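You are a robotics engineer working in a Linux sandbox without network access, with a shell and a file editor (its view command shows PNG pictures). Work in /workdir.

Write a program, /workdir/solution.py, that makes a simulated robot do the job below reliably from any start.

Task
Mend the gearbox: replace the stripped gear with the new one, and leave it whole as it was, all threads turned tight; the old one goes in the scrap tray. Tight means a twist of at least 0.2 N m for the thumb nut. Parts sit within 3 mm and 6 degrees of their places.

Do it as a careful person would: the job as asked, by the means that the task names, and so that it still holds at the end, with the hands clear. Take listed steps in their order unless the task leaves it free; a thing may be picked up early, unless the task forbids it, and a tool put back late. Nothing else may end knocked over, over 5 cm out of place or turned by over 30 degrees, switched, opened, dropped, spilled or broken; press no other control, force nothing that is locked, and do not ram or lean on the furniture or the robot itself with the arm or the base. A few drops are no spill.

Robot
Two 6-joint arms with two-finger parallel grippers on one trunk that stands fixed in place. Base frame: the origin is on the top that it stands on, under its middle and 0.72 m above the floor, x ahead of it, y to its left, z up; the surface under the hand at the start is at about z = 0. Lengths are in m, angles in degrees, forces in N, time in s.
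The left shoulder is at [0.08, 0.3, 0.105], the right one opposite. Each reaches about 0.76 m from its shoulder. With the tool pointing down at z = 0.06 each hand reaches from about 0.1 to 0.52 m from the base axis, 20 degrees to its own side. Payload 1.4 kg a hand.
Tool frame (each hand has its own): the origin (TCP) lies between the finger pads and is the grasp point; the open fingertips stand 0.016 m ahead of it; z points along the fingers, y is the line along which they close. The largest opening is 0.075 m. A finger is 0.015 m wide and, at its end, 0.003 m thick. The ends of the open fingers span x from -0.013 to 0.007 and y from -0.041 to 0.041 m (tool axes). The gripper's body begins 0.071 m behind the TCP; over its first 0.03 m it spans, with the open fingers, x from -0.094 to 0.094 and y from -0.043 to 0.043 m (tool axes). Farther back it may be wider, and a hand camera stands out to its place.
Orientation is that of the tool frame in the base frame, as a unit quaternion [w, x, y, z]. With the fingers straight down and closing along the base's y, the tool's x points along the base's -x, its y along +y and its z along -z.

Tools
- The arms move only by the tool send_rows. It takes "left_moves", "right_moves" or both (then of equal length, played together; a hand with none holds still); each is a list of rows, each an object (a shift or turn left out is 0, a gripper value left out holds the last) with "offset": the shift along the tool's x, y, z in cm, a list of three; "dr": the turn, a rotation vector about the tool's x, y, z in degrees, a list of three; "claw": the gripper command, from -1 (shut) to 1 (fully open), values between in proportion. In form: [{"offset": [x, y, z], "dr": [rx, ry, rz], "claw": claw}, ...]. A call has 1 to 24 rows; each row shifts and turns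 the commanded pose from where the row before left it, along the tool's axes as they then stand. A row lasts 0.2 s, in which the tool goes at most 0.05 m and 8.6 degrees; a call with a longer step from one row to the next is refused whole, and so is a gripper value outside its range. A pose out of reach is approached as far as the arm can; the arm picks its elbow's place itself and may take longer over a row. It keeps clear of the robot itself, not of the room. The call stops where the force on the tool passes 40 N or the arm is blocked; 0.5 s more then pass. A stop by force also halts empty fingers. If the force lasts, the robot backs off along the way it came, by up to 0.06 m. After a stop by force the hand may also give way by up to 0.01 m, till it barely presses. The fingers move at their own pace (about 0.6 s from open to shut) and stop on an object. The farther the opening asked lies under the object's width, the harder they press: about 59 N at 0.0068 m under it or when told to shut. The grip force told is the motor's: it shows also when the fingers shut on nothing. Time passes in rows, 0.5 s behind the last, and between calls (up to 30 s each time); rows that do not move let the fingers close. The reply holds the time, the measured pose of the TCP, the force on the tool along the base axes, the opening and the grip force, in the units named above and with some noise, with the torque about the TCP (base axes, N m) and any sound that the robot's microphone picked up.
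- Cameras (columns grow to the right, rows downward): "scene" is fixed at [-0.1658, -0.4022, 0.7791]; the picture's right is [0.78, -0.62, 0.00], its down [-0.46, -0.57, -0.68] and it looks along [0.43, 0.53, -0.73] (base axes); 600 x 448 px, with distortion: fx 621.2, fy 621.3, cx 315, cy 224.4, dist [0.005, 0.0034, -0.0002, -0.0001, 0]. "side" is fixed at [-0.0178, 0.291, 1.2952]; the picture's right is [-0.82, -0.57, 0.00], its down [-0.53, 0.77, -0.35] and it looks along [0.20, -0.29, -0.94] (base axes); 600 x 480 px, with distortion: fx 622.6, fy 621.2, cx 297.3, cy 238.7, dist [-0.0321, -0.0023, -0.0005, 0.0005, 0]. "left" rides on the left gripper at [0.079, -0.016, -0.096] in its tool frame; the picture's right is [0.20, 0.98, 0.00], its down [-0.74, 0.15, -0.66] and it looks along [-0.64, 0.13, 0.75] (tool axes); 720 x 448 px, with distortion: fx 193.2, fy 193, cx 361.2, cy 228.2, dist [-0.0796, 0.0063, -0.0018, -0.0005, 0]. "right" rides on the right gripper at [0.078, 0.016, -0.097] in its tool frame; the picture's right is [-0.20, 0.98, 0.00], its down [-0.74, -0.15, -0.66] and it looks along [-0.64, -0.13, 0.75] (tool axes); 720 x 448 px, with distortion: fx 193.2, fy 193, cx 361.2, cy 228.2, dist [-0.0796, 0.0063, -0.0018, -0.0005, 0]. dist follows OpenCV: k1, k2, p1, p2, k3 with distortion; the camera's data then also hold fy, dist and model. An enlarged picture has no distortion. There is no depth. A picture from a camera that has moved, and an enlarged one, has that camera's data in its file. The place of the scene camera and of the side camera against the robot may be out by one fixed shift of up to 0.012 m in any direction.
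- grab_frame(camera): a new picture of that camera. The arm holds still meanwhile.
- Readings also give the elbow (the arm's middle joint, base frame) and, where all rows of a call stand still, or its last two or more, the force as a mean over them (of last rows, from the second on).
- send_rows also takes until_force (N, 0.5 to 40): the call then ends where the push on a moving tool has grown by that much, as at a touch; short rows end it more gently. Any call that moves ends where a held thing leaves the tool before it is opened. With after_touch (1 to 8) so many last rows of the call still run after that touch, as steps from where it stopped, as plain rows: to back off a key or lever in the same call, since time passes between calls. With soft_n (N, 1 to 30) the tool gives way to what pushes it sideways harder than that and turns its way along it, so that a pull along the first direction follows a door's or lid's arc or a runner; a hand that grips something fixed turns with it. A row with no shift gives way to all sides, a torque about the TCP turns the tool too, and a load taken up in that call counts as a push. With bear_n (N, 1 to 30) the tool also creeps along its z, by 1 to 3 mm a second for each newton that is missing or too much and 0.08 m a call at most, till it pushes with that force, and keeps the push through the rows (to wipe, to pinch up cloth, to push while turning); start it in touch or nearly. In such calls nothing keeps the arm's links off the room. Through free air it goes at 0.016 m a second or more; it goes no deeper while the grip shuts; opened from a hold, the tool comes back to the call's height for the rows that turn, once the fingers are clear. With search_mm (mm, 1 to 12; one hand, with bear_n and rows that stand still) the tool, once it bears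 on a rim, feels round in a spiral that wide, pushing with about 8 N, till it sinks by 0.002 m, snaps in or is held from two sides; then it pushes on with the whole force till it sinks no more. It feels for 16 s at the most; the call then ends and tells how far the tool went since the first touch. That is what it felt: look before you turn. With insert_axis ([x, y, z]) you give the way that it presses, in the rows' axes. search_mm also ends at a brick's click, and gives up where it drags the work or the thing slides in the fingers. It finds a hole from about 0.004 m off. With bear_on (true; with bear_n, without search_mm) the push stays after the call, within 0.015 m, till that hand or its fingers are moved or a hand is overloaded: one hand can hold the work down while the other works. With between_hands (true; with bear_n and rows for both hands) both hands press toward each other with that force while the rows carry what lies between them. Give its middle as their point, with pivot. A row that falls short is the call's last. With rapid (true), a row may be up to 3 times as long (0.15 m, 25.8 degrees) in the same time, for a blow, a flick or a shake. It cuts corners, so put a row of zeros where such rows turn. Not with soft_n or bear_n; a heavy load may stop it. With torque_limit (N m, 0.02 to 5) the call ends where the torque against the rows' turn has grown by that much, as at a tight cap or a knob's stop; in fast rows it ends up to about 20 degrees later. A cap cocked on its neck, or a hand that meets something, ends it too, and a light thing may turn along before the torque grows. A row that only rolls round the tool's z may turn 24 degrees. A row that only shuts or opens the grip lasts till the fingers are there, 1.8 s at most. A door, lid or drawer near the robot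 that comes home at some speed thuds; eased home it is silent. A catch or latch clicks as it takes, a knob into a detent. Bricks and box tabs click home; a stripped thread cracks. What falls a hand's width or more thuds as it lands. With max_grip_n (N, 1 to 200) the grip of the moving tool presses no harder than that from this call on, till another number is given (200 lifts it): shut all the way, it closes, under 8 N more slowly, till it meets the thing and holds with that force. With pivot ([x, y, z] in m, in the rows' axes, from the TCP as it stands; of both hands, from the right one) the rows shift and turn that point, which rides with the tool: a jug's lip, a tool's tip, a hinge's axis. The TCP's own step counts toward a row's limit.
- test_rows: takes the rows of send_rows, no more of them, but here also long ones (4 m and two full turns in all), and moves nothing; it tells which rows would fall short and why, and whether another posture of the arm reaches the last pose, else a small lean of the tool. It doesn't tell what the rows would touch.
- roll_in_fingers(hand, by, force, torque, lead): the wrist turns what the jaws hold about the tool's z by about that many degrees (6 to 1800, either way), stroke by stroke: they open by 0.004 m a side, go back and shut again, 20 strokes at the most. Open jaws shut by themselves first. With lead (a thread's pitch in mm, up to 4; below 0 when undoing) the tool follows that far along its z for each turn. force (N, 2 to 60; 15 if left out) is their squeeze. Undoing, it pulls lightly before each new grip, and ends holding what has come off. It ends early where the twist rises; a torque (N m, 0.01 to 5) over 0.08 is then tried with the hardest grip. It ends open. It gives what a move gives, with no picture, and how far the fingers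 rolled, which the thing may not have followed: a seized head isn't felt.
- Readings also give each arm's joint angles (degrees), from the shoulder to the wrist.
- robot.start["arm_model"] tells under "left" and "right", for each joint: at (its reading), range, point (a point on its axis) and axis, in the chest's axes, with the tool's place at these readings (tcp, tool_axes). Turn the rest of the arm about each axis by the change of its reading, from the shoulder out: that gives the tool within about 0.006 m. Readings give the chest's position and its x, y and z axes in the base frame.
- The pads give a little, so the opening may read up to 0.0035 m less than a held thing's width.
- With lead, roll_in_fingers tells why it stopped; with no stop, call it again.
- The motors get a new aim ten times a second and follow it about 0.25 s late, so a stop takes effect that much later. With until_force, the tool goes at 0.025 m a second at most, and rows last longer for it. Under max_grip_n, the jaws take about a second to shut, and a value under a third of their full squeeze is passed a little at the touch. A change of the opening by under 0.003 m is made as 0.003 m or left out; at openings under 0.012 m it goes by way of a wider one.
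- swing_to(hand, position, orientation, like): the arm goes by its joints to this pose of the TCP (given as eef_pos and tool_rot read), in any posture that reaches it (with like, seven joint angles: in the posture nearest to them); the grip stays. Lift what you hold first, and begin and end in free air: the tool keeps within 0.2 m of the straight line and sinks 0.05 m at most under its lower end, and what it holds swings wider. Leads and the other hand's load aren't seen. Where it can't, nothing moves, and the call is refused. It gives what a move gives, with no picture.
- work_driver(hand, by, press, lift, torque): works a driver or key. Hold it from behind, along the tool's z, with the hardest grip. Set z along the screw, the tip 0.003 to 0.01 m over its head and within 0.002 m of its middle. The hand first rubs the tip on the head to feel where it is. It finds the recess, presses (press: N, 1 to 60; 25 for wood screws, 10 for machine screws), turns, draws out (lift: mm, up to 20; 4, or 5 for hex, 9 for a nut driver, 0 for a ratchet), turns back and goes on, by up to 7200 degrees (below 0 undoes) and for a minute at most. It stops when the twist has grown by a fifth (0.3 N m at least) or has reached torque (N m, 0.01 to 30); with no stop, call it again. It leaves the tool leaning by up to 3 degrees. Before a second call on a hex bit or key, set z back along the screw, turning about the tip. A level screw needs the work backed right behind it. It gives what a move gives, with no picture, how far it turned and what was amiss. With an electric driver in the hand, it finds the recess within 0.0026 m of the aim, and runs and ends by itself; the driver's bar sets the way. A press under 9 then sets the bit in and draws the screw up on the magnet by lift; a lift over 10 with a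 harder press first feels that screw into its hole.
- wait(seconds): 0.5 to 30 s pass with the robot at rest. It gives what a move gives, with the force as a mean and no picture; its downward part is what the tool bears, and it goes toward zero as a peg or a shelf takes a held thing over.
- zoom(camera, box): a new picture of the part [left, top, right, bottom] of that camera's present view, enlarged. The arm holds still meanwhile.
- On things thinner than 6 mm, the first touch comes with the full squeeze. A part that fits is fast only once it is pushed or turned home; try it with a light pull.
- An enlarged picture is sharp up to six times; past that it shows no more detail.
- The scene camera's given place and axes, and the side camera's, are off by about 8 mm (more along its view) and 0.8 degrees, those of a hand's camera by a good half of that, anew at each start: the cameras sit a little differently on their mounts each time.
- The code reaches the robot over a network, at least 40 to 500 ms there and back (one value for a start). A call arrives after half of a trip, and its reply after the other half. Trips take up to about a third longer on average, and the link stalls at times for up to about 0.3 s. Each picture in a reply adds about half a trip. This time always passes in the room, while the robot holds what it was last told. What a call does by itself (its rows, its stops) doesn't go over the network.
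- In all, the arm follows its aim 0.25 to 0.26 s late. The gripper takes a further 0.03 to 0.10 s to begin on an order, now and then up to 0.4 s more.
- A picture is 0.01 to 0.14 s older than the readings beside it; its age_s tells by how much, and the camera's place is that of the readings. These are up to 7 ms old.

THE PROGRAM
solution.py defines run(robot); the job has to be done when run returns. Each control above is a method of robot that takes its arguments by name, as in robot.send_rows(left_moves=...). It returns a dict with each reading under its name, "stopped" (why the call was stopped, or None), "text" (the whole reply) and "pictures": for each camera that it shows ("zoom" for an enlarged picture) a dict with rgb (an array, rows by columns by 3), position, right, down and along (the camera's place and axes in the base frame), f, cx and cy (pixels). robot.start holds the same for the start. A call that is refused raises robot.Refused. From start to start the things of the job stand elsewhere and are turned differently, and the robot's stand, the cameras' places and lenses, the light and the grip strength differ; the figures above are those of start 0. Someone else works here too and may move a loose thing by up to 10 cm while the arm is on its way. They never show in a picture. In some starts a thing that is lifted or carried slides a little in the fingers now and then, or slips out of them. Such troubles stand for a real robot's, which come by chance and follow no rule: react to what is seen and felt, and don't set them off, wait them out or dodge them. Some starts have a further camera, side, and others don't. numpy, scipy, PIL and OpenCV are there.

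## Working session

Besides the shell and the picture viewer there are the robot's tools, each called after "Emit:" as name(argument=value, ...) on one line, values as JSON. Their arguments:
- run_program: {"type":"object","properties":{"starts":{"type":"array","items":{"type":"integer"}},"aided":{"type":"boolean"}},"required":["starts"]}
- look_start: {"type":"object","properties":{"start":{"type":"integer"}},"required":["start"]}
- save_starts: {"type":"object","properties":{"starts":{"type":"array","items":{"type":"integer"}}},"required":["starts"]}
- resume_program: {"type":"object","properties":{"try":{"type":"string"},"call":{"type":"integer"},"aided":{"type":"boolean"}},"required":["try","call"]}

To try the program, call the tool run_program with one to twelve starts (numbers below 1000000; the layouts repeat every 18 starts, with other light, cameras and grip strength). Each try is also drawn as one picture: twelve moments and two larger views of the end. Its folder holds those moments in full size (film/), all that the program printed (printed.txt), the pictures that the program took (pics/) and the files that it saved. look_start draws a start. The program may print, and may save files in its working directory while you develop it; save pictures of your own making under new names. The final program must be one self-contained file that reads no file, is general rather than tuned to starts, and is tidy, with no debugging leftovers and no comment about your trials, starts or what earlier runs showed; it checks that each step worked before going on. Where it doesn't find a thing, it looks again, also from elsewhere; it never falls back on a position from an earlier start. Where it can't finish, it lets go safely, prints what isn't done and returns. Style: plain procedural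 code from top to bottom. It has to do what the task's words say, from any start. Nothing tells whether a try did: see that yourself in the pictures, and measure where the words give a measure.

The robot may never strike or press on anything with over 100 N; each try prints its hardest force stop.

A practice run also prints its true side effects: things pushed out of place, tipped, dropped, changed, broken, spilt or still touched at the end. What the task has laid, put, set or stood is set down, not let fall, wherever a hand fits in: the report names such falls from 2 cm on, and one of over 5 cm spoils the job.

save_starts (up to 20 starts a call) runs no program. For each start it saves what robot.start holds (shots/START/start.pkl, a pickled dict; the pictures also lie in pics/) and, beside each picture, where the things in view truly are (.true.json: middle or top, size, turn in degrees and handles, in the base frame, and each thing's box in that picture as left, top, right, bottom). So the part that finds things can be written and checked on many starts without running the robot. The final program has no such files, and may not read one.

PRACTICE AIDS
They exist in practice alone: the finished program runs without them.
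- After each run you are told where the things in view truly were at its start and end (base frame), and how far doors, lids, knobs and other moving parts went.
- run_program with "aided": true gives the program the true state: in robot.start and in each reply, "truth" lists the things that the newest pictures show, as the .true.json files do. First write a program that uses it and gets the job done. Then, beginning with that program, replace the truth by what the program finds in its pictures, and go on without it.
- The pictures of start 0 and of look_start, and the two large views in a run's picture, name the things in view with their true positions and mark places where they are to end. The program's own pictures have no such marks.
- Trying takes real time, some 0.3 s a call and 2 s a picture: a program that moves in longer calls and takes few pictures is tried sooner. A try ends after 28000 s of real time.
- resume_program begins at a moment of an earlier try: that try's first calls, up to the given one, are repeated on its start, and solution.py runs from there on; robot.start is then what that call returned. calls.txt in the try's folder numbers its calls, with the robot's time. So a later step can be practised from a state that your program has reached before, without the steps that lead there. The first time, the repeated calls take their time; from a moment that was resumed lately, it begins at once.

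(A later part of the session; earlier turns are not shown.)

```bash
cd /workdir; cat src/e_arm.py
```

```text
# ---------------------------------------------------------------- what the program knows
# The world is a dict. Its filter holds, for each arm, the lasting and the passing error of the six
# joint readings, and then the gearbox's x, y and yaw.

LASTING = np.array([1.5, 1.5, 2., 2., 2., 2.]) * DEG
PASSING = np.array([.15, .15, .2, .4, .4, .4]) * DEG
FRICTION = np.array([.3, .55, .55, .38, .45, .48]) * DEG
STIFFNESS = np.array([80., 80, 80, 10, 10, 10])


class Unfinished(Exception):
    """The job cannot be carried on."""


class Setback(Exception):
    """A step has failed, and may be tried anew."""


class NoWay(Setback):
    """By what is known of the table, no move will do."""


def read_pose(reply, hand):
    w, x, y, z = reply[hand + '_tool_rot']
    return pose(Rotation.from_quat([x, y, z, w]).as_matrix(), reply[hand + '_eef_pos'])


def new_world(robot):
    world = {'robot': robot, 'arms': {}, 'parts': {}, 'state': np.zeros(27), 'heard': '',
             'gearbox': 'lost', 'tray': None, 'leaflet': None, 'free': np.zeros(GRID.shape[:2], bool),
             'kept for cover': None,
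             'doubt': np.diag(np.r_[LASTING, PASSING, LASTING, PASSING, .05, .05, .3] ** 2)}
    for name in KINDS:
        world['parts'][name] = {'where': 'lost' if name == 'new gear' else 'box', 'rise': 0., 'spin': 0.,
                                'T': shift(.25), 'placed': None, 'blocked': 0, 'twists': []}
    chest = np.array(robot.start['chest position'])
    for index, hand in enumerate(HANDS):
        model = robot.start['arm_model'][hand]
        axis = np.array(model['axis'])[JOINTS]
        tool = Rotation.from_matrix(np.array(model['tool_axes']).T).as_matrix()
        pic = robot.start['pictures'][hand]
        world['arms'][hand] = {
            'hand': hand, 'slot': 12 * index, 'side': 1 - 2 * index,
            'at': np.radians(model['at'])[JOINTS], 'range': np.radians(model['range'])[JOINTS],
            'point': np.array(model['point'])[JOINTS] + chest, 'tool': pose(tool, model['tcp'] + chest),
            'axis': axis / np.linalg.norm(axis, axis=1, keepdims=True),
            'mount': inv(read_pose(robot.start, hand)) @ camera_pose(pic), 'lens': pic,
            'offset': np.zeros(6), 'bias': np.zeros(6), 'lead': np.zeros(6), 'holds': None, 'synced': False,
            'barred': []}
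    take_readings(world, robot.start)
    for arm in world['arms'].values():
        arm['sent'] = arm['q'].copy()
    return world


def take_readings(world, reply):
    for hand, arm in world['arms'].items():
        q = np.radians(reply[hand + '_joint angles'])[JOINTS]
        T, J = forward(arm, q[None])
        weight = 1 / np.array([1e-4] * 3 + [1.5e-3] * 3)
        A, error = J[0] * weight[:, None], pose_errors(read_pose(reply, hand)[None], T)[0] * weight
        arm['q'] = q + np.linalg.solve(A.T @ A + np.eye(6) / 6e-4 ** 2, A.T @ error)
        arm['opening'] = reply[hand + '_opening']
        arm['force'], arm['torque'] = np.array(reply[hand + '_contact_force']), np.array(reply[hand + '_torque'])


def tool_pose(arm):
    """Where the tool truly is."""
    return tool_at(arm, arm['q'] + arm['offset'])


def giving(arm, q, force):
    """How far the joints give way when a force pushes the tool down."""
    return -np.reshape(force, (-1, 1)) * forward(arm, np.atleast_2d(q))[1][:, 2] / STIFFNESS


def sag(arm, q):
    return giving(arm, q, KINDS[arm['holds']]['weight'] if arm['holds'] else 0.).reshape(q.shape)


def aimed_joints(arm):
    """Where the joints would truly be if they had no friction."""
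    return arm['sent'] + arm['bias'] + arm['offset'] + sag(arm, arm['sent'] + arm['offset'])


def aim_of(arm):
    return tool_at(arm, aimed_joints(arm))


def box_pose(world):
    return shift(*world['state'][24:26], 0, world['state'][26])


def set_state(world, state, doubt):
    world['state'], world['doubt'] = state, doubt
    for arm in world['arms'].values():
        arm['offset'] = state[arm['slot']:arm['slot'] + 6] + state[arm['slot'] + 6:arm['slot'] + 12]


def let_drift(world, arm, travel):
    """The errors of the readings change as the joints travel."""
    keep, noise = np.ones(27), np.zeros(27)
    slot = arm['slot']
    keep[slot + 6:slot + 12] = np.exp(-(travel + .1 * travel.max()) / (6 * DEG))
    noise[slot + 6:slot + 12] = PASSING ** 2 * (1 - keep[slot + 6:slot + 12] ** 2)
    noise[slot:slot + 6] = (.2 * DEG) ** 2 * travel
    set_state(world, world['state'] * keep, world['doubt'] * np.outer(keep, keep) + np.diag(noise))


def box_may_have_moved(world, distance):
    world['doubt'][24:, 24:] += np.diag([distance, distance, 8 * distance]) ** 2


def learn_from_box(world, arm, q, fit):
    """Updates the filter with the gearbox's pose as the arm's camera saw it from joint readings q."""
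    def expected(state):
        slot = arm['slot']
        camera = tool_at(arm, q + state[slot:slot + 6] + state[slot + 6:slot + 12]) @ arm['mount']
        return untwist(inv(fit['T']) @ inv(camera) @ shift(*state[24:26], 0, state[26]))

    noise = np.linalg.inv(fit['info'] + np.eye(6)) * 2 + np.diag([1e-4] * 3 + [1e-3] * 3) ** 2
    start, state = world['state'], world['state']
    for _ in range(2):
        error = expected(state)
        H = np.stack([(expected(state + v) - error) / 1e-5 for v in np.eye(27) * 1e-5], 1)
        surprise = -error - H @ (start - state)
        if surprise @ np.linalg.solve(H @ world['doubt'] @ H.T + noise, surprise) > 40:
            box_may_have_moved(world, np.linalg.norm(surprise[:3]) + .1 * abs(surprise[5]))
        gain = world['doubt'] @ H.T @ np.linalg.inv(H @ world['doubt'] @ H.T + noise)
        state = start + gain @ surprise
    doubt = world['doubt'] - gain @ H @ world['doubt']
    set_state(world, state, (doubt + doubt.T) / 2)


# ---------------------------------------------------------------- moving

def call(world, name, **arguments):
    reply = getattr(world['robot'], name)(**arguments)
    take_readings(world, reply)
    world['heard'] += str(reply.get('heard') or '')
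    for arm in world['arms'].values():
        held = arm['holds']
        if held and (arm['opening'] < KINDS[held]['width'] - .008 or 'left the tool' in str(reply['stopped'])):
            lost_aim(arm)
            drop_from_hand(world, arm)
    return reply


def drop_from_hand(world, arm):
    name, arm['holds'] = arm['holds'], None
    part = world['parts'][name]
    part['where'], part['T'] = 'lost', tool_pose(arm) @ part['in hand']
    raise Setback('the %s has left the fingers' % name)


def lost_aim(arm):
    arm['sent'], arm['lead'], arm['synced'] = arm['q'].copy(), np.zeros(6), False


def sync(world, arm):
    """Rows only add to the commanded pose; this states it outright where it may have drifted."""
    if arm['synced']:
        return
    arm['sent'], arm['lead'] = np.clip(arm['sent'], *(arm['range'] + [DEG / 2, -DEG / 2]).T), np.zeros(6)
    T = tool_at(arm, arm['sent'])
    x, y, z, w = Rotation.from_matrix(T[:3, :3]).as_quat().tolist()
    try:
        call(world, 'swing_to', hand=arm['hand'], position=T[:3, 3].tolist(), orientation=[w, x, y, z],
             like=np.degrees(np.insert(arm['sent'], 2, 0)).tolist())
    except world['robot'].Refused:
        return
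    arm['synced'] = True


def moves_along(arm, route):
    """The tool's shift and turn, in its own axes, from each row of joint angles to the next."""
    poses = forward(arm, route)[0]
    return np.array([untwist(inv(a) @ b).reshape(2, 3) for a, b in zip(poses, poses[1:])])


def play(world, arm, route, claw=None, lead=True, **options):
    """Sends a route of joint commands as rows; tells whether it was stopped on the way.

    With lead, each joint's command runs ahead by what its friction takes."""
    route = np.vstack([arm['sent'], route])
    steps = np.diff(route, axis=0)
    most = np.array([.044, 8.36 * DEG]) * (3 if options.get('rapid') else 1)
    ahead = arm['lead']
    fine = [route[0] + ahead]
    for q, step in zip(route, steps):
        ahead = np.clip(ahead + 3 * step, -FRICTION, FRICTION) * lead
        start, end = fine[-1], np.clip(q + step + ahead, *(arm['range'] + [DEG / 4, -DEG / 4]).T)
        count = 1
        while (np.linalg.norm(moves_along(arm, np.linspace(start, end, count + 1)), axis=2) > most).any():
            count += 1
        fine += list(np.linspace(start, end, count + 1)[1:])
    rows = [{'offset': (100 * offset).round(5).tolist(), 'dr': (spin / DEG).round(5).tolist()}
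            for offset, spin in moves_along(arm, np.array(fine))]
    if claw is not None:
        rows[0]['claw'] = claw
    let_drift(world, arm, np.maximum(np.ptp(route, axis=0) - 2 * DEG, np.abs(steps.sum(0))))
    for first in range(0, len(rows), 24):
        reply = call(world, 'send_rows', **{arm['hand'] + '_moves': rows[first:first + 24]}, **options)
        if 'would meet' in reply['text']:
            lost_aim(arm)
            arm['barred'].append(tool_at(arm, fine[-1]))
            raise Setback('the robot itself is in the way of the %s hand' % arm['hand'])
        if reply['stopped']:
            lost_aim(arm)
            return True
    arm['sent'], arm['lead'] = route[-1], fine[-1] - route[-1]
    return False


def commands_for(arm, q):
    return np.clip(q - arm['offset'] - arm['bias'] - sag(arm, q), *(arm['range'] + [DEG / 2, -DEG / 2]).T)


def on_the_way(arm, q0, q1, start, goal, share):
    """True joint angles along a straight line, which bends round the arm's own foot."""
    between = q0 + (q1 - q0) * share
    poses = forward(arm, between)[0]
    poses[:, :3, 3] = start[:3, 3] + (goal[:3, 3] - start[:3, 3]) * share
    away = poses[:, :2, 3] - arm['point'][0, :2]
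    bend = min(.16, *(np.linalg.norm(T[:2, 3] - arm['point'][0, :2]) for T in (start, goal)))
    poses[:, :2, 3] += away * np.maximum(0, bend / np.linalg.norm(away, axis=1, keepdims=True) - 1)
    return inverse(arm, poses, between, DEG / 2)[0]


def route_through(arm, goals, pace):
    """Joint commands for straight lines through true tool poses, at pace m/s."""
    q, start, route = aimed_joints(arm), aim_of(arm), []
    for goal in goals:
        end = inverse(arm, [goal], margin=DEG / 2)[0][0]
        length = np.linalg.norm(goal[:3, 3] - start[:3, 3])
        count = 1 + int(max(length / (.2 * pace), np.abs(end - q).max() / (7 * DEG)))
        share = np.arange(1, count + 1)[:, None] / count
        route.append(commands_for(arm, on_the_way(arm, q, end, start, goal, share)))
        q, start = end, goal
    return np.vstack(route)


def glide(world, arm, *goals, pace=.15, claw=None, **options):
    sync(world, arm)
    return play(world, arm, route_through(arm, goals, pace), claw, **options)


def go(world, arm, *goals, pace=.15, claw=None):
    """A glide through free air."""
    if glide(world, arm, *goals, pace=pace, claw=claw):
        raise Setback('the %s hand has met something' % arm['hand'])
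    arm['bias'] += .1 * np.clip(arm['q'] + arm['offset'] - aimed_joints(arm), -.6 * DEG, .6 * DEG) - .1 * arm['bias']


def quiver(size, count):
    """A fading tremor of the joints, which works their friction off."""
    return size * np.array([(1 - k / count) * (-1) ** k for k in range(count + 1)])[:, None] * [.7, 1, -1, 1, 1, 1]


def settle(world, arm, goal, size=1.5 * DEG, count=14):
    sync(world, arm)
    route = route_through(arm, [goal], .1)
    if play(world, arm, np.vstack([route, route[-1] + quiver(size, count)]), lead=False):
        raise Setback('the %s hand has met something' % arm['hand'])
    arm['bias'] += .5 * np.clip(arm['q'] + arm['offset'] - aimed_joints(arm), -DEG, DEG)


def pushing(arm, goals, force):
    """Joint commands that push down with this force when the tool is held at these poses."""
    q = inverse(arm, goals, arm['q'] + arm['offset'], DEG / 2)[0]
    return commands_for(arm, q + giving(arm, q, force))


def claw_for(opening):
    return float(np.clip(2 * opening / .075 - 1, -1, 1))


def set_jaws(world, arm, opening, **options):
    call(world, 'send_rows', **{arm['hand'] + '_moves': [{'claw': claw_for(opening)}]}, **options)


# ---------------------------------------------------------------- looking with a hand camera

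def zoom_on(world, arm, points):
    """An enlarged picture of points that are given in the tool's frame."""
    lens = arm['lens']
    height, width = lens['rgb'].shape[:2]
    pixels = np.clip(project(lens, apply(inv(arm['mount']), points)), [110, 4], [width - 110, height - 4])
    low, high = pixels.min(0), pixels.max(0)
    size = np.array([1, height / width]) * np.clip(max((high - low) * [1, width / height]) + 16, width / 6, width)
    corner = np.clip((low + high - size) / 2, 0, [width, height] - size)
    box = np.r_[corner, corner + size].round().astype(int).tolist()
    pic = world['robot'].zoom(camera=arm['hand'], box=box)['pictures']['zoom']
    pic['q'] = arm['q'].copy()
    return pic


def hand_body(arm):
    return hand_shape(arm['opening'], 1.2), inv(arm['mount'])


def locate_camera(world, arm):
    """Finds the camera's true place in the tool's frame from the fingers at two openings."""
    given = inv(arm['mount'])
    ray = given[:3, 3] / np.linalg.norm(given[:3, 3])
    for _ in range(4):
        shots = []
        for opening in (.075, .03):
            set_jaws(world, arm, opening)
            shape = finger_shape(arm['opening'])
            shots.append((zoom_on(world, arm, edges_of(shape, None)[0]), shape))
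        guesses = [shift(*ray * depth + [side, 0, 0]) @ given
                   for side in (0, -.012, .012) for depth in (0, -.007, .007, -.014, .014)]
        for span in (.018, .002):
            fits = [find_shape(pic, shape, guesses, [], [.01] * 3 + [.006] * 3, span) for pic, shape in shots]
            guesses = [pose(given[:3, :3], fit['T'][:3, 3]) for fit in fits]
        if min(fit['share'] for fit in fits) > .62 and np.linalg.norm(guesses[0] - guesses[1]) < .002:
            information = np.diag(1 / np.array([.006] * 3 + [.005] * 3) ** 2) + sum(fit['info'] for fit in fits)
            pull = sum(fit['info'] @ untwist(inv(given) @ fit['T']) for fit in fits)
            arm['mount'] = inv(given @ twist(np.linalg.solve(information, pull)))
            return
        glide(world, arm, shift(-.02, 0, .01) @ aim_of(arm) @ shift(yaw=-.3 * arm['side']))
    raise Unfinished('the %s camera does not show its fingers' % arm['hand'])


def box_shape(world, skip=()):
    shape = list(BASE)
    for name, part in world['parts'].items():
        if part['where'] == 'box' and name not in skip:
            shape += seated(KINDS[name]['body'], raised(KINDS[name]['seat'], part['rise']))
    return shape


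def seat_pose(world, name):
    return box_pose(world) @ KINDS[name]['seat'] @ shift(yaw=world['parts'][name]['spin'])


def part_pose(world, name):
    part = world['parts'][name]
    return raised(seat_pose(world, name), part['rise']) if part['where'] == 'box' else part['T']


def bodies_at_rest(world, frame, skip=()):
    """The gearbox and the parts on the table, with their poses in this frame."""
    bodies = [(KINDS[name]['body'], inv(frame) @ part['T'])
              for name, part in world['parts'].items() if name not in skip and part['where'] == 'table']
    if 'gearbox' not in skip and world['gearbox'] == 'found':
        bodies.append((box_shape(world, skip), inv(frame) @ box_pose(world)))
    return bodies


def bodies_around(world, arm, skip=()):
    """What may hide things from the arm's camera."""
    bodies = [hand_body(arm)] + bodies_at_rest(world, tool_pose(arm) @ arm['mount'], skip)
    if arm['holds'] and arm['holds'] not in skip:
        bodies.append((KINDS[arm['holds']]['body'], inv(arm['mount']) @ world['parts'][arm['holds']]['in hand']))
    return bodies


def is_screened(world, arm, name, point, poses):
    """At which of these tool poses something else stands between the camera and the part at this point."""
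    return hidden((poses @ arm['mount'])[:, :3, 3] - point, bodies_at_rest(world, shift(*point), [name]))


def look_at_box(world, arm, without=(), widen=True, guess=None):
    """Refines where the gearbox is against the hand; tells whether it is seen there."""
    shape, box = box_shape(world, without), box_pose(world) if guess is None else guess
    pic = zoom_on(world, arm, apply(inv(tool_pose(arm)) @ box, skin_of(shape)))
    expected = inv(tool_pose(arm) @ arm['mount']) @ box
    others = bodies_around(world, arm, ['gearbox'])
    others += [(KINDS[name]['body'], expected @ raised(KINDS[name]['seat'], world['parts'][name]['rise']))
               for name in without]
    span = .008 if widen else .003
    fit = find_shape(pic, shape, [expected], others, [span] * 3 + [4 * span] * 3, span)
    trusted = fit['share'] > .45 and guess is None
    for attempt in range(3 * widen):
        if fit['share'] > .62:
            break
        around = fit['T'] if attempt else expected
        guesses = [shift(*around[:3, 3] * farther) @ around @ shift(yaw=angle * DEG)
                   for farther, angle in ((0, -6), (0, 6), (-.04, 0), (.04, 0), (-.08, 0), (.08, 0))]
        other = find_shape(pic, shape, guesses, others, [.02] * 3 + [.1] * 3, .03)
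        if other['good'] > 1.05 * fit['good']:
            fit, trusted = other, False
        elif attempt or trusted:
            break
    if not (trusted or fit['share'] > .53) or fit['good'] < 80:
        return False
    learn_from_box(world, arm, arm['q'], fit)
    return True


def check_box(world, arm):
    if not look_at_box(world, arm):
        world['gearbox'] = 'lost'
        raise Setback('the gearbox is not where it was')


def part_shape(name, fallen):
    return KINDS[name]['body'] + KINDS[name]['detail'] + KINDS[name]['fallen'] * int(fallen)


def fit_part(pic, name, guess, others, spread, span, fallen=False):
    """Fits a part, trying the turns at which its teeth, lobes or flats may stand."""
    period = KINDS[name]['period']
    turns = [0, -.25, .25, .5] if KINDS[name]['detail'] or fallen and period < np.pi else [0]
    fits = [find_shape(pic, part_shape(name, fallen), [guess @ shift(yaw=k * period)], others, spread, span)
            for k in turns]
    return max(fits + [dict(fits[0], score=fits[0]['score'] + .02)], key=lambda fit: fit['score'])


def look_in_hand(world, arm):
    """Refines how the held part sits in the fingers; tells whether it is seen there."""
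    name = arm['holds']
    part, others = world['parts'][name], [hand_body(arm)]
    pic = zoom_on(world, arm, apply(part['in hand'], skin_of(KINDS[name]['body'])))
    guess, fallen = inv(arm['mount']) @ part['in hand'], tilt_of(part['in hand']) < 145 * DEG
    fit = fit_part(pic, name, guess, others, [.002] * 3 + [2 * DEG] * 2 + [.3], .003, fallen)
    if fit['share'] < .6:
        slid = [inv(arm['mount']) @ twist([0, 0, z, 0, angle * DEG, 0]) @ part['in hand']
                for z in (0, .004) for angle in (0, -8, 8)]
        fits = [fit_part(pic, name, T, others, [.004] * 3 + [6 * DEG] * 2 + [.3], .008, fallen) for T in slid]
        fit = max(fits + [dict(fit, score=fit['score'] + .05)], key=lambda fit: fit['score'])
    if fit['share'] < (.33 if fallen else .4):
        return False
    part['in hand'] = arm['mount'] @ fit['T']
    return True


def upright(T):
    return shift(*T[:3, 3], yaw_of(T))


def is_tipped(T):
    return tilt_of(T) > DEG


def look_at_part(world, arm, name, span=.018):
    """Refines where a loose part is; tells whether it is seen there."""
    part, tipped = world['parts'][name], is_tipped(world['parts'][name]['T'])
    camera = tool_pose(arm) @ arm['mount']
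    skin = skin_of(KINDS[name]['body'])
    skin = skin + span * np.sign(skin - KINDS[name]['waist']) * [1, 1, tipped]
    pic = zoom_on(world, arm, apply(inv(tool_pose(arm)) @ part['T'], skin))
    spread = [span / 2] * 3 + [3 * DEG] * 2 if tipped else [span, span, .003, DEG, DEG]
    fit = fit_part(pic, name, inv(camera) @ part['T'], bodies_around(world, arm, [name]),
                   spread + [.05 if name == 'cover' else .3], span, tipped)
    if fit['share'] < (.33 if tipped else .45):
        return False
    part['T'] = camera @ fit['T'] if tipped else upright(camera @ fit['T'])
    return True


def look_at_seat(world, arm, name, rises=(0, -.003, .003, .007)):
    """Measures how high a part stands over its seat; tells whether it is seen there."""
    part, kind = world['parts'][name], KINDS[name]
    if not look_at_box(world, arm, [name], name != 'cover') and name != 'cover':
        return False
    seat = seat_pose(world, name)
    skin = skin_of(kind['body'])
    skin = skin + .004 * np.sign(skin) + [0, 0, part['rise']]
    pic = zoom_on(world, arm, apply(inv(tool_pose(arm)) @ seat, np.vstack([skin, skin + [0, 0, max(rises)]])))
    seat = inv(tool_pose(arm) @ arm['mount']) @ seat
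    others = bodies_around(world, arm, [name])
    spread = [.0005, .0005, .004, DEG / 2, DEG / 2, .3 if kind['detail'] else .01]
    fits = [fit_part(pic, name, seat @ shift(z=part['rise'] + z), others, spread, .001) for z in rises]
    fit = max(fits, key=lambda fit: fit['score'])
    if fit['share'] < .45 or (inv(seat) @ fit['T'])[2, 3] < -.0025:
        return False
    part['rise'] = (inv(seat) @ fit['T'])[2, 3]
    say('rise', name, part['rise'] * 1000, fit['share'])
    return True


def shaft_turn(world, arm):
    """The turn at which the output shaft's flats stand, if they are seen."""
    shaft = box_pose(world) @ shift(X_RED * MM)
    pic = zoom_on(world, arm, apply(inv(tool_pose(arm)) @ shaft, np.vstack([circle(.015, .07), circle(.015, .1)])))
    guess = inv(tool_pose(arm) @ arm['mount']) @ shaft
    fit = find_shape(pic, SHAFT_HEX + [drum(5.4, 75, 92)], [guess @ shift(yaw=k * 10 * DEG) for k in range(6)],
                     bodies_around(world, arm, ['gearbox']), [.001] * 3 + [.002] * 2 + [.3], .001)
    return yaw_of(inv(guess) @ fit['T']) if fit['share'] > .4 else None
```

```bash
cd /workdir; cat src/f_plan.py src/fa_find.py
```

```text
# ---------------------------------------------------------------- planning

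POSTS = [(0, 0, .03, .4)] + [(.06, y, r, top) for y in (-.3, .3) for r, top in ((.08, .12), (.035, .26))]
STAND = [np.vstack([circle(r, z, x) + [0, y, 0] for z in np.arange(0, top + .01, .02)]) for x, y, r, top in POSTS]
STAND += [np.vstack([line([[x, -240, z], [x, 240, z]], 15.)['points'] for x in (50, 55) for z in (0, 20, 40, 60)])]
FIXTURES = np.vstack(STAND)
HOPELESS = 60


def known_things(world):
    """Points on each thing whose place is known."""
    things = {}
    if world['gearbox'] == 'found':
        things['gearbox'] = apply(box_pose(world), skin_of(BASE))
    for name, part in world['parts'].items():
        if part['where'] == 'table' or part['where'] == 'box' and world['gearbox'] == 'found':
            things[name] = apply(part_pose(world, name), skin_of(KINDS[name]['body']))
    for name, points in (('tray', TRAY), ('leaflet', LEAFLET)):
        if world[name] is not None:
            things[name] = apply(world[name], points)
    return things


def obstacles(world, skip=()):
    return np.vstack([FIXTURES] + [points for name, points in known_things(world).items() if name not in skip])


def clearance(T, shape, points):
    """How far the shape's solids are at least from the points."""
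    local = apply(inv(T), points[np.linalg.norm(points[:, :2] - T[:2, 3], axis=1) < .17])
    return min((local @ feature['planes'][:, :3].T + feature['planes'][:, 3]).max(1).min(initial=.1)
               for feature in shape if 'planes' in feature)


def hand_clearance(T, q, hand, points):
    """The same for the hand's solids and the wrist's motor, whose side depends on the last joint."""
    return min(clearance(T, hand, points), clearance(T @ shift(-.044, yaw=q[5]), WRIST, points))


def grasp_pose(name, yaw, pitch):
    """The tool's pose in the part's frame."""
    height = KINDS[name]['tip'] + .004 + .004 * abs(np.sin(pitch))
    return pointing_down(0, 0, height, yaw, pitch) @ shift(0 if name in NUTS else -.001, 0, -.012)


def is_barred(arm, poses):
    """Which poses are much like one that the arm could not take."""
    barred = np.zeros(len(poses), bool)
    for T in arm['barred']:
        error = pose_errors(poses, T[None])
        barred |= (np.linalg.norm(error[:, :2], axis=1) < .02) & (np.linalg.norm(error[:, 3:], axis=1) < 15 * DEG)
    return barred


def tall_things(points):
    """The points of the leaflet's upper part, which the hand gives a wider berth."""
    return points[(points[:, 2] > .135) & (points[:, 0] > .1)]


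def pose_costs(arm, poses, opening, lift, points, floor=0.):
    """The cost of having the tool at each of these poses, and up to lift above them."""
    cost = 1e3 * (is_barred(arm, poses) | (lowest_of_hand(poses, opening) < floor))
    for height in (lift, 0):
        q, error = inverse(arm, raised(poses, height), margin=DEG)
        q = q - arm['offset']
        spare = np.minimum(q - arm['range'][:, 0], arm['range'][:, 1] - q).min(1) / DEG
        cost += np.maximum(0, 6 - spare) ** 2 / 8 + 3 * np.linalg.norm(error[:, 3:], axis=1) / DEG
        cost += 1e3 * (np.linalg.norm(error[:, :3], axis=1) > .001) + np.maximum(0, 35 - q[:, 2] / DEG) / 4
    hand, tall = whole_hand(opening), tall_things(points)
    for i in np.flatnonzero(cost < HOPELESS):
        gap = hand_clearance(poses[i], q[i], hand, points) / MM
        cost[i] += max(0, 8 - gap) ** 2 / 12 + 1e3 * (gap < 0)
        cost[i] += max(0, 35 - hand_clearance(poses[i], q[i], hand, tall) / MM) ** 2 / 70
    return cost + 5 * np.linalg.norm(poses[:, :2, 3] - arm['point'][0, :2], axis=1)


def on_pin(world, name, T):
    """Whether the pose is on the way down to the part's own seat."""
    place = (inv(seat_pose(world, name)) @ T)[:3, 3]
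    return np.linalg.norm(place[:2]) < .004 and place[2] > -.004


def leeway(world, name, T):
    """How much wider than the part at T the fingers open; less where other things lie close by."""
    crowded = clearance(T, KINDS[name]['body'], obstacles(world, [name, 'tray'])) < .025
    return .009 if crowded and not on_pin(world, name, T) else .018


def end_costs(world, arm, name, T, grasps):
    """The cost of each grasp where the part is taken or put, at T."""
    kind, poses = KINDS[name], T @ np.array(grasps)
    if np.linalg.norm(T[:2, 3] - arm['point'][0, :2]) > .64:
        return np.full(len(poses), 1e3)
    opening, points = kind['width'] + .9 * leeway(world, name, T), obstacles(world, [name])
    if not on_pin(world, name, T):
        blind = is_screened(world, arm, name, waist_of(name, T), poses)
        floor = heights_of(name, T)[0] - (.004 if is_tipped(T) else .001)
        return pose_costs(arm, poses, opening, .03, points, floor) + 12 * blind
    if name in NUTS:
        return np.full(len(poses), 20 / (np.ptp(stroke_of(world, arm, name)) + .01))
    across = 1.5 * (poses[:, :2, 0] @ box_pose(world)[:2, 0]) ** 2
    return pose_costs(arm, poses, opening, kind['entry'] - kind['seat'][2, 3] + .012, points) + across


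def over_nut(world, name, yaw, rise=None):
    foot = raised(box_pose(world) @ KINDS[name]['seat'], world['parts'][name]['rise'] if rise is None else rise)
    return pointing_down(*foot[:3, 3], yaw) @ shift(-.001, 0, -KINDS[name]['tip'] - .016)


def stroke_of(world, arm, name):
    """The widest span of tool turns over which the arm can work the nut."""
    away = (box_pose(world) @ KINDS[name]['seat'])[:2, 3] - arm['point'][0, :2]
    yaws = np.arctan2(away[1], away[0]) + np.arange(-130, 131, 4) * DEG
    poses = np.array([over_nut(world, name, yaw, 0.) for yaw in yaws])
    joints, error = inverse(arm, raised(poses, .007), margin=1.5 * DEG)
    hand, points = whole_hand(.036), obstacles(world, [name])
    tall = tall_things(points)
    fine = (np.linalg.norm(error[:, :3], axis=1) < .0005) & (np.linalg.norm(error[:, 3:], axis=1) < DEG)
    fine &= ~is_barred(arm, poses)
    fine &= np.array([hand_clearance(T, q, hand, points) > .001 and hand_clearance(T, q, hand, tall) > .015
                      for T, q in zip(poses, joints)])
    ends = np.flatnonzero(np.diff(np.r_[0, fine, 0])).reshape(-1, 2)
    return max(((yaws[a], yaws[b - 1]) for a, b in ends), key=np.ptp, default=(0, 0))


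def spin_costs(world, name, goal, spins):
    """The cost of putting the part at goal turned by these spins."""
    kind = KINDS[name]
    if name == 'cover':
        return np.where(np.abs(wrap(spins)) < DEG, 0, 1e3)
    if kind['free'] or not on_pin(world, name, goal):
        return .3 * np.abs(wrap(spins))
    return np.where(np.abs(wrap(spins, kind['period'])) < DEG, 6. * (np.abs(wrap(spins)) > DEG), 1e3)


def plan_move(world, name, start, goal, hands=HANDS, known=None):
    """The best way to carry a part from start to goal, as (cost, arm, grasp). known keeps the ends' costs."""
    yaws = np.arange(0, 360, 180 if name == 'cover' else 10) * DEG
    known = {} if known is None else known
    best = (np.inf, None, None)
    pitches = [0, 6, -6, 12, -12, 20, -20, 28, -28, 36, 44]
    if on_pin(world, name, start) or on_pin(world, name, goal):
        pitches = pitches[:1 if name in NUTS else -2]
    for along, pitch in itertools.product([0, .035, -.035] if name == 'cover' else [0], pitches):
        grasps = [shift(along) @ grasp_pose(name, yaw, pitch * DEG) for yaw in yaws]
        for hand in hands:
            cost = abs(pitch) / 3 + 200 * abs(along) + spin_costs(world, name, goal, yaws[None] - yaws[:, None])
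            for T, shape in ((start, (-1, 1)), (goal, (1, -1))):
                key = hand, along, pitch, T.tobytes()
                if cost.min() < min(best[0] - 2, HOPELESS) and key not in known:
                    known[key] = end_costs(world, world['arms'][hand], name, T, grasps)
                cost = cost + known.get(key, np.full(1, 1e3)).reshape(shape)
            if cost.min() < best[0]:
                best = (cost.min(), world['arms'][hand], grasps[cost.min(1).argmin()])
    return best


def plan_put(world, arm, goal):
    """The goal, turned as the arm best reaches it with the part as it is held."""
    name = arm['holds']
    spins = np.arange(0, 360, 10) * DEG
    grasps = [shift(yaw=spin) @ inv(world['parts'][name]['in hand']) for spin in spins]
    cost = end_costs(world, arm, name, goal, grasps) + spin_costs(world, name, goal, spins)
    return goal @ shift(yaw=spins[cost.argmin()])


def free_spots(world, name, hands):
    """Places on the table where the part could stand, within these arms' reach, the handiest first."""
    kind, start = KINDS[name], part_pose(world, name)
    cells = GRID[::3, ::3].reshape(-1, 2)
    reach = np.array([np.linalg.norm(cells - world['arms'][hand]['point'][0, :2], axis=1) for hand in hands])
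    usable = ((reach > .16) & (reach < .46)).all(0) & (cells[:, 0] > .09)
    cells, reach = cells[usable], reach[:, usable].max(0)
    things = known_things(world)
    things['stand'] = FIXTURES
    if world['kept for cover'] is not None and name != 'cover':
        things['kept'] = apply(world['kept for cover'], skin_of(COVER))
    things.pop(name, None)
    wishes = {'leaflet': .1, 'motor': .075, 'gearbox': .05, 'new gear': .045}
    room = cv2.distanceTransform(world['free'].astype(np.uint8), cv2.DIST_L2, 5) * CELL
    trees = {other: cKDTree(points[:, :2]) for other, points in things.items()}
    spots = []
    for yaw in np.arange(0, 360, 15) * DEG if name == 'cover' else [0]:
        spine = np.outer(np.linspace(-.11, .11, 9) if name == 'cover' else [0], [np.cos(yaw), np.sin(yaw)])
        points, radius = cells[:, None] + spine, .028 if name == 'cover' else kind['radius']
        index = np.round((points - GRID[0, 0]) / CELL).astype(int).clip(0, np.array(room.shape) - 1)
        cost = 1e3 * (room[index[..., 0], index[..., 1]].min(1) < radius + .008)
        cost += 12 * np.linalg.norm(cells - start[:2, 3], axis=1) + 60 * np.maximum(0, reach - .36)
        cost += 60 * np.maximum(0, .2 - reach) + (name == 'cover') * abs(wrap(yaw - yaw_of(start)))
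        for other, tree in trees.items():
            gap = tree.query(points)[0].min(1) - radius
            wish = max(wishes.get(other, .035), .085 * (name == 'motor'))
            cost += 1e3 * (gap < .4 * wish) + 12 * np.maximum(0, 1 - gap / wish) ** 2
        spots += [(cost[i], shift(*cells[i], 0, yaw)) for i in np.flatnonzero(cost < 1e3)]
    chosen = []
    for cost, T in sorted(spots, key=lambda spot: spot[0]):
        if all(np.abs(T - other)[:2] @ [.03, .03, 0, 1] @ [1, 1] > .04 for _, other in chosen):
            chosen.append((cost, T))
            if len(chosen) == 8:
                break
    return chosen


def plan_parking(world, name, onward=None, hands=HANDS):
    """The best way to stand a part on the table, as (cost, arm, grasp, spot); onward is where it goes next."""
    start, known, best = part_pose(world, name), {}, (np.inf, None, None, None)
    for reaching in [[hand] for hand in hands] if onward is None else [HANDS]:
        for cost, spot in free_spots(world, name, reaching):
            if cost < best[0]:
                move, arm, grasp = plan_move(world, name, start, spot, hands if onward is not None else reaching, known)
                cost += move if onward is None else move + plan_move(world, name, spot, onward, HANDS, known)[0]
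                best = min(best, (cost, arm, grasp, spot), key=lambda plan: plan[0])
    return best


def way_clearance(world, arm, ends, opening):
    """How near the hand, or what it holds, comes to anything between two poses; the robot needs less of a berth."""
    q = inverse(arm, ends, margin=DEG / 2)[0]
    count = 2 + int(max(np.linalg.norm(ends[1][:3, 3] - ends[0][:3, 3]) / .015, np.ptp(q, axis=0).max() / (8 * DEG)))
    joints = on_the_way(arm, *q, *ends, np.linspace(0, 1, count)[:, None])
    poses, hand, name = forward(arm, joints)[0], whole_hand(opening), arm['holds']
    held = poses @ world['parts'][name]['in hand'] if name else []
    gaps = list(lowest_of_hand(poses, opening)) + [heights_of(name, T)[0] for T in held]
    for points, grace in ((obstacles(world)[len(FIXTURES):], 0), (FIXTURES, .012)):
        gaps += [hand_clearance(T, q, hand, points) + grace for T, q in zip(poses, joints)]
        gaps += [clearance(T, KINDS[name]['body'], points) + grace for T in held]
    return min(gaps)


def travel(world, arm, goal, opening=None, lowest=0., halt=False):
    """Up, across and down to the goal, as low as the way is clear; with halt it ends over the goal."""
    arm['synced'] = False
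    sync(world, arm)
    start = aim_of(arm)
    tops = np.arange(max(start[2, 3] - .03 * (start[2, 3] > .16), goal[2, 3], lowest), .27, .008)
    best = (-np.inf, None)
    for top in tops if len(tops) else [start[2, 3]]:
        ends = [raised(T, max(0, top - T[2, 3])) for T in (start, goal)]
        gap = way_clearance(world, arm, ends, max(arm['opening'], opening or 0))
        best = max(best, (gap - .05 * top, ends), key=lambda way: way[0])
        if gap > .017:
            break
    stops = best[1] + [raised(goal, min(.07, best[1][1][2, 3] - goal[2, 3]) * halt)]
    stops = [T for before, T in zip([start] + stops, stops) if np.abs(T - before).max() > .002] or [stops[-1]]
    say('travel', best[0] * 1000, best[1][1][:3, 3] * 1000)
    go(world, arm, *stops, claw=None if opening is None else claw_for(opening))


def rest_pose(arm):
    return pointing_down(.2, .4 * arm['side'], .18, .5 * arm['side'])


def take_turn(world, arm):
    """Gets the other arm out of the way."""
    for other in world['arms'].values():
        if other is not arm and np.linalg.norm(aim_of(other)[:3, 3] - rest_pose(other)[:3, 3]) > .03:
            travel(world, other, rest_pose(other))


# ---------------------------------------------------------------- searching the table

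def take_view(world, arm):
    pic = world['robot'].grab_frame(camera=arm['hand'])['pictures'][arm['hand']]
    hiding = [hand_body(arm)]
    if arm['holds']:
        hiding.append((KINDS[arm['holds']]['body'], inv(arm['mount']) @ world['parts'][arm['holds']]['in hand']))
    return {'pic': pic, 'arm': arm, 'q': arm['q'].copy(), 'hiding': hiding}


def view_pose(view):
    return tool_at(view['arm'], view['q'] + view['arm']['offset']) @ view['arm']['mount']


def look_of(world, name):
    look = list(LOOKS[name])
    for other, part in world['parts'].items():
        if name == 'gearbox' and part['where'] == 'box':
            look += [(colour, .5, points + KINDS[other]['seat'][:3, 3]) for colour, _, points in LOOKS[other][:2]
                     if colour in ('yellow', 'blue') or other == 'spool' and colour == 'grey']
    return look


def are_alike(T, other):
    return np.linalg.norm(T[:2, 3] - other[:2, 3]) < .035 and abs(wrap(yaw_of(T) - yaw_of(other), np.pi)) < 10 * DEG


def search(world, views, name, least):
    """Where a thing may stand, judged by its colours in these views; the likeliest first."""
    things = known_things(world)
    in_gearbox = [other for other in things if other in KINDS and world['parts'][other]['where'] == 'box']
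    skip = [name, 'tray'] + (in_gearbox if name == 'gearbox' else [])
    others = [solid(np.vstack([points, points * [1, 1, 0]]) / MM) for other, points in things.items()
              if other not in skip and other not in in_gearbox]
    others += [solid(things[other] / MM) for other in in_gearbox if other not in skip]
    found = []
    for view in views:
        camera = view_pose(view)
        mask = open_view(view['pic'], view['hiding'] + [(others, inv(camera))])
        scores, yaws = match_look(view['pic'], camera, mask, look_of(world, name), DEG * np.array(YAWS.get(name, [0])))
        for _ in range(3):
            cell = np.unravel_index(scores.argmax(), scores.shape)
            say('  search', name, 'p%d' % view['pic'].get('n', 0), '%.2f' % scores[cell], GRID[cell] * 1000, round(yaws[cell] / DEG)) if scores[cell] > least and _ == 0 or len(views) == 1 and _ == 0 else 0
            if scores[cell] > least:
                distance = np.linalg.norm(GRID[cell] - camera[:2, 3])
                found.append((scores[cell] - .2 * distance, shift(*GRID[cell], 0, yaws[cell])))
            scores[np.linalg.norm(GRID - GRID[cell], axis=2) < .04] = 0
    ranks = [score + .06 * sum(are_alike(T, other) for _, other in found) for score, T in found]
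    return [found[i][1] for i in np.argsort(ranks)[::-1]]


def viewing_pose(arm, point, swivel=0., height=.19):
    """A pose high over the table from which the hand camera sees the point beside the fingers."""
    away = point[:2] - arm['point'][0, :2]
    distance = np.linalg.norm(away)
    reach = np.clip(distance + .02, .17, .27)
    pitch = np.clip(np.arctan2(distance - reach + .08, .29) - 13 * DEG, 0, 35 * DEG)
    place = arm['point'][0, :2] + away * reach / distance
    return pointing_down(*place, height, np.arctan2(away[1], away[0]) + swivel, pitch)


def survey_poses(arm):
    side = arm['side']
    return [pointing_down(.24, .38 * side, .2, .35 * side, .05), pointing_down(.22, .15 * side, .2, -.2 * side),
            pointing_down(.24, .27 * side, .2, -side)]


def nearest_arms(world, point):
    return sorted(world['arms'].values(), key=lambda arm: np.linalg.norm(point[:2] - arm['point'][0, :2]))


def look_around(world, point):
    """Takes each arm in turn to ever new places that show the point, and then the whole table."""
    arms = [arm for arm in world['arms'].values() if arm['holds']] or nearest_arms(world, point)
    tour = [(arm, viewing_pose(arm, point, swivel * DEG)) for arm in arms for swivel in (0, 50, -50)]
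    for arm, T in tour + [(arm, T) for arm in arms for T in survey_poses(arm)]:
        if not is_barred(arm, T[None])[0]:
            take_turn(world, arm)
            travel(world, arm, T, None if arm['holds'] else .03, .18)
            yield arm


def spot_box(world, arm, view):
    """Tells whether the gearbox is made out in a view that the arm has just taken."""
    camera = view_pose(view)
    fits = [find_shape(view['pic'], box_shape(world), [inv(camera) @ T], view['hiding'], [.05] * 3 + [.1] * 3, .09)
            for T in [box_pose(world)] + search(world, [view], 'gearbox', .47)[:2]]
    for fit in sorted(fits, key=lambda fit: -fit['score'])[:2]:
        if look_at_box(world, arm, guess=camera @ fit['T']):
            world['gearbox'] = 'found'
            return True
    return False


def find_box(world):
    box_may_have_moved(world, .03)
    for arm in look_around(world, box_pose(world)[:3, 3]):
        if spot_box(world, arm, take_view(world, arm)):
            return
    raise Unfinished('the gearbox is not to be found')


def find_tray(world):
    for arm in look_around(world, box_pose(world)[:3, 3] if world['tray'] is None else world['tray'][:3, 3]):
        for world['tray'] in search(world, [take_view(world, arm)], 'tray', .7):
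            return
    raise Unfinished('the scrap tray is not to be found')


def tour_of_table(world):
    views = []
    for arm in world['arms'].values():
        take_turn(world, arm)
        for T in survey_poses(arm):
            travel(world, arm, T, lowest=.18)
            views.append(take_view(world, arm))
    return views


def map_table(world, views):
    """Notes the leaflet, the tray and the free part of the table."""
    for name, least in (('leaflet', .6), ('tray', .7)):
        world[name] = next(iter(search(world, views, name, least)), world[name])
    if world['tray'] is None:
        find_tray(world)
    table = [on_grid(view['pic'], view_pose(view), open_view(view['pic'], view['hiding']),
                     colours(view['pic'])['table'], 0) for view in views]
    free = cv2.medianBlur((np.max(table, axis=0) > .6).astype(np.uint8), 5)
    world['free'] |= (free > 0) & (np.abs(GRID[..., 1]) < .52) & (GRID[..., 0] > .05)


def survey(world):
    """Locates the cameras, the gearbox, the new gear and what else is on the table."""
    for arm in world['arms'].values():
        start = aim_of(arm)
        go(world, arm, pointing_down(start[0, 3] - .01, start[1, 3], .175, 0, .2), survey_poses(arm)[0])
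        locate_camera(world, arm)
    views = tour_of_table(world)
    for T in search(world, views, 'gearbox', .47)[:1]:
        world['state'][24:] = *T[:2, 3], yaw_of(T)
    for arm in nearest_arms(world, box_pose(world)[:3, 3]):
        take_turn(world, arm)
        for swivel in (0, 35 * DEG, -35 * DEG):
            go(world, arm, viewing_pose(arm, box_pose(world)[:3, 3], swivel))
            views.append(take_view(world, arm))
            if not (swivel and world['gearbox'] == 'found' and look_at_box(world, arm)):
                spot_box(world, arm, views[-1])
    if world['gearbox'] == 'lost':
        find_box(world)
    map_table(world, views)
    for T in search(world, views, 'new gear', .7)[:1]:
        world['parts']['new gear'].update(where='table', T=T)
```

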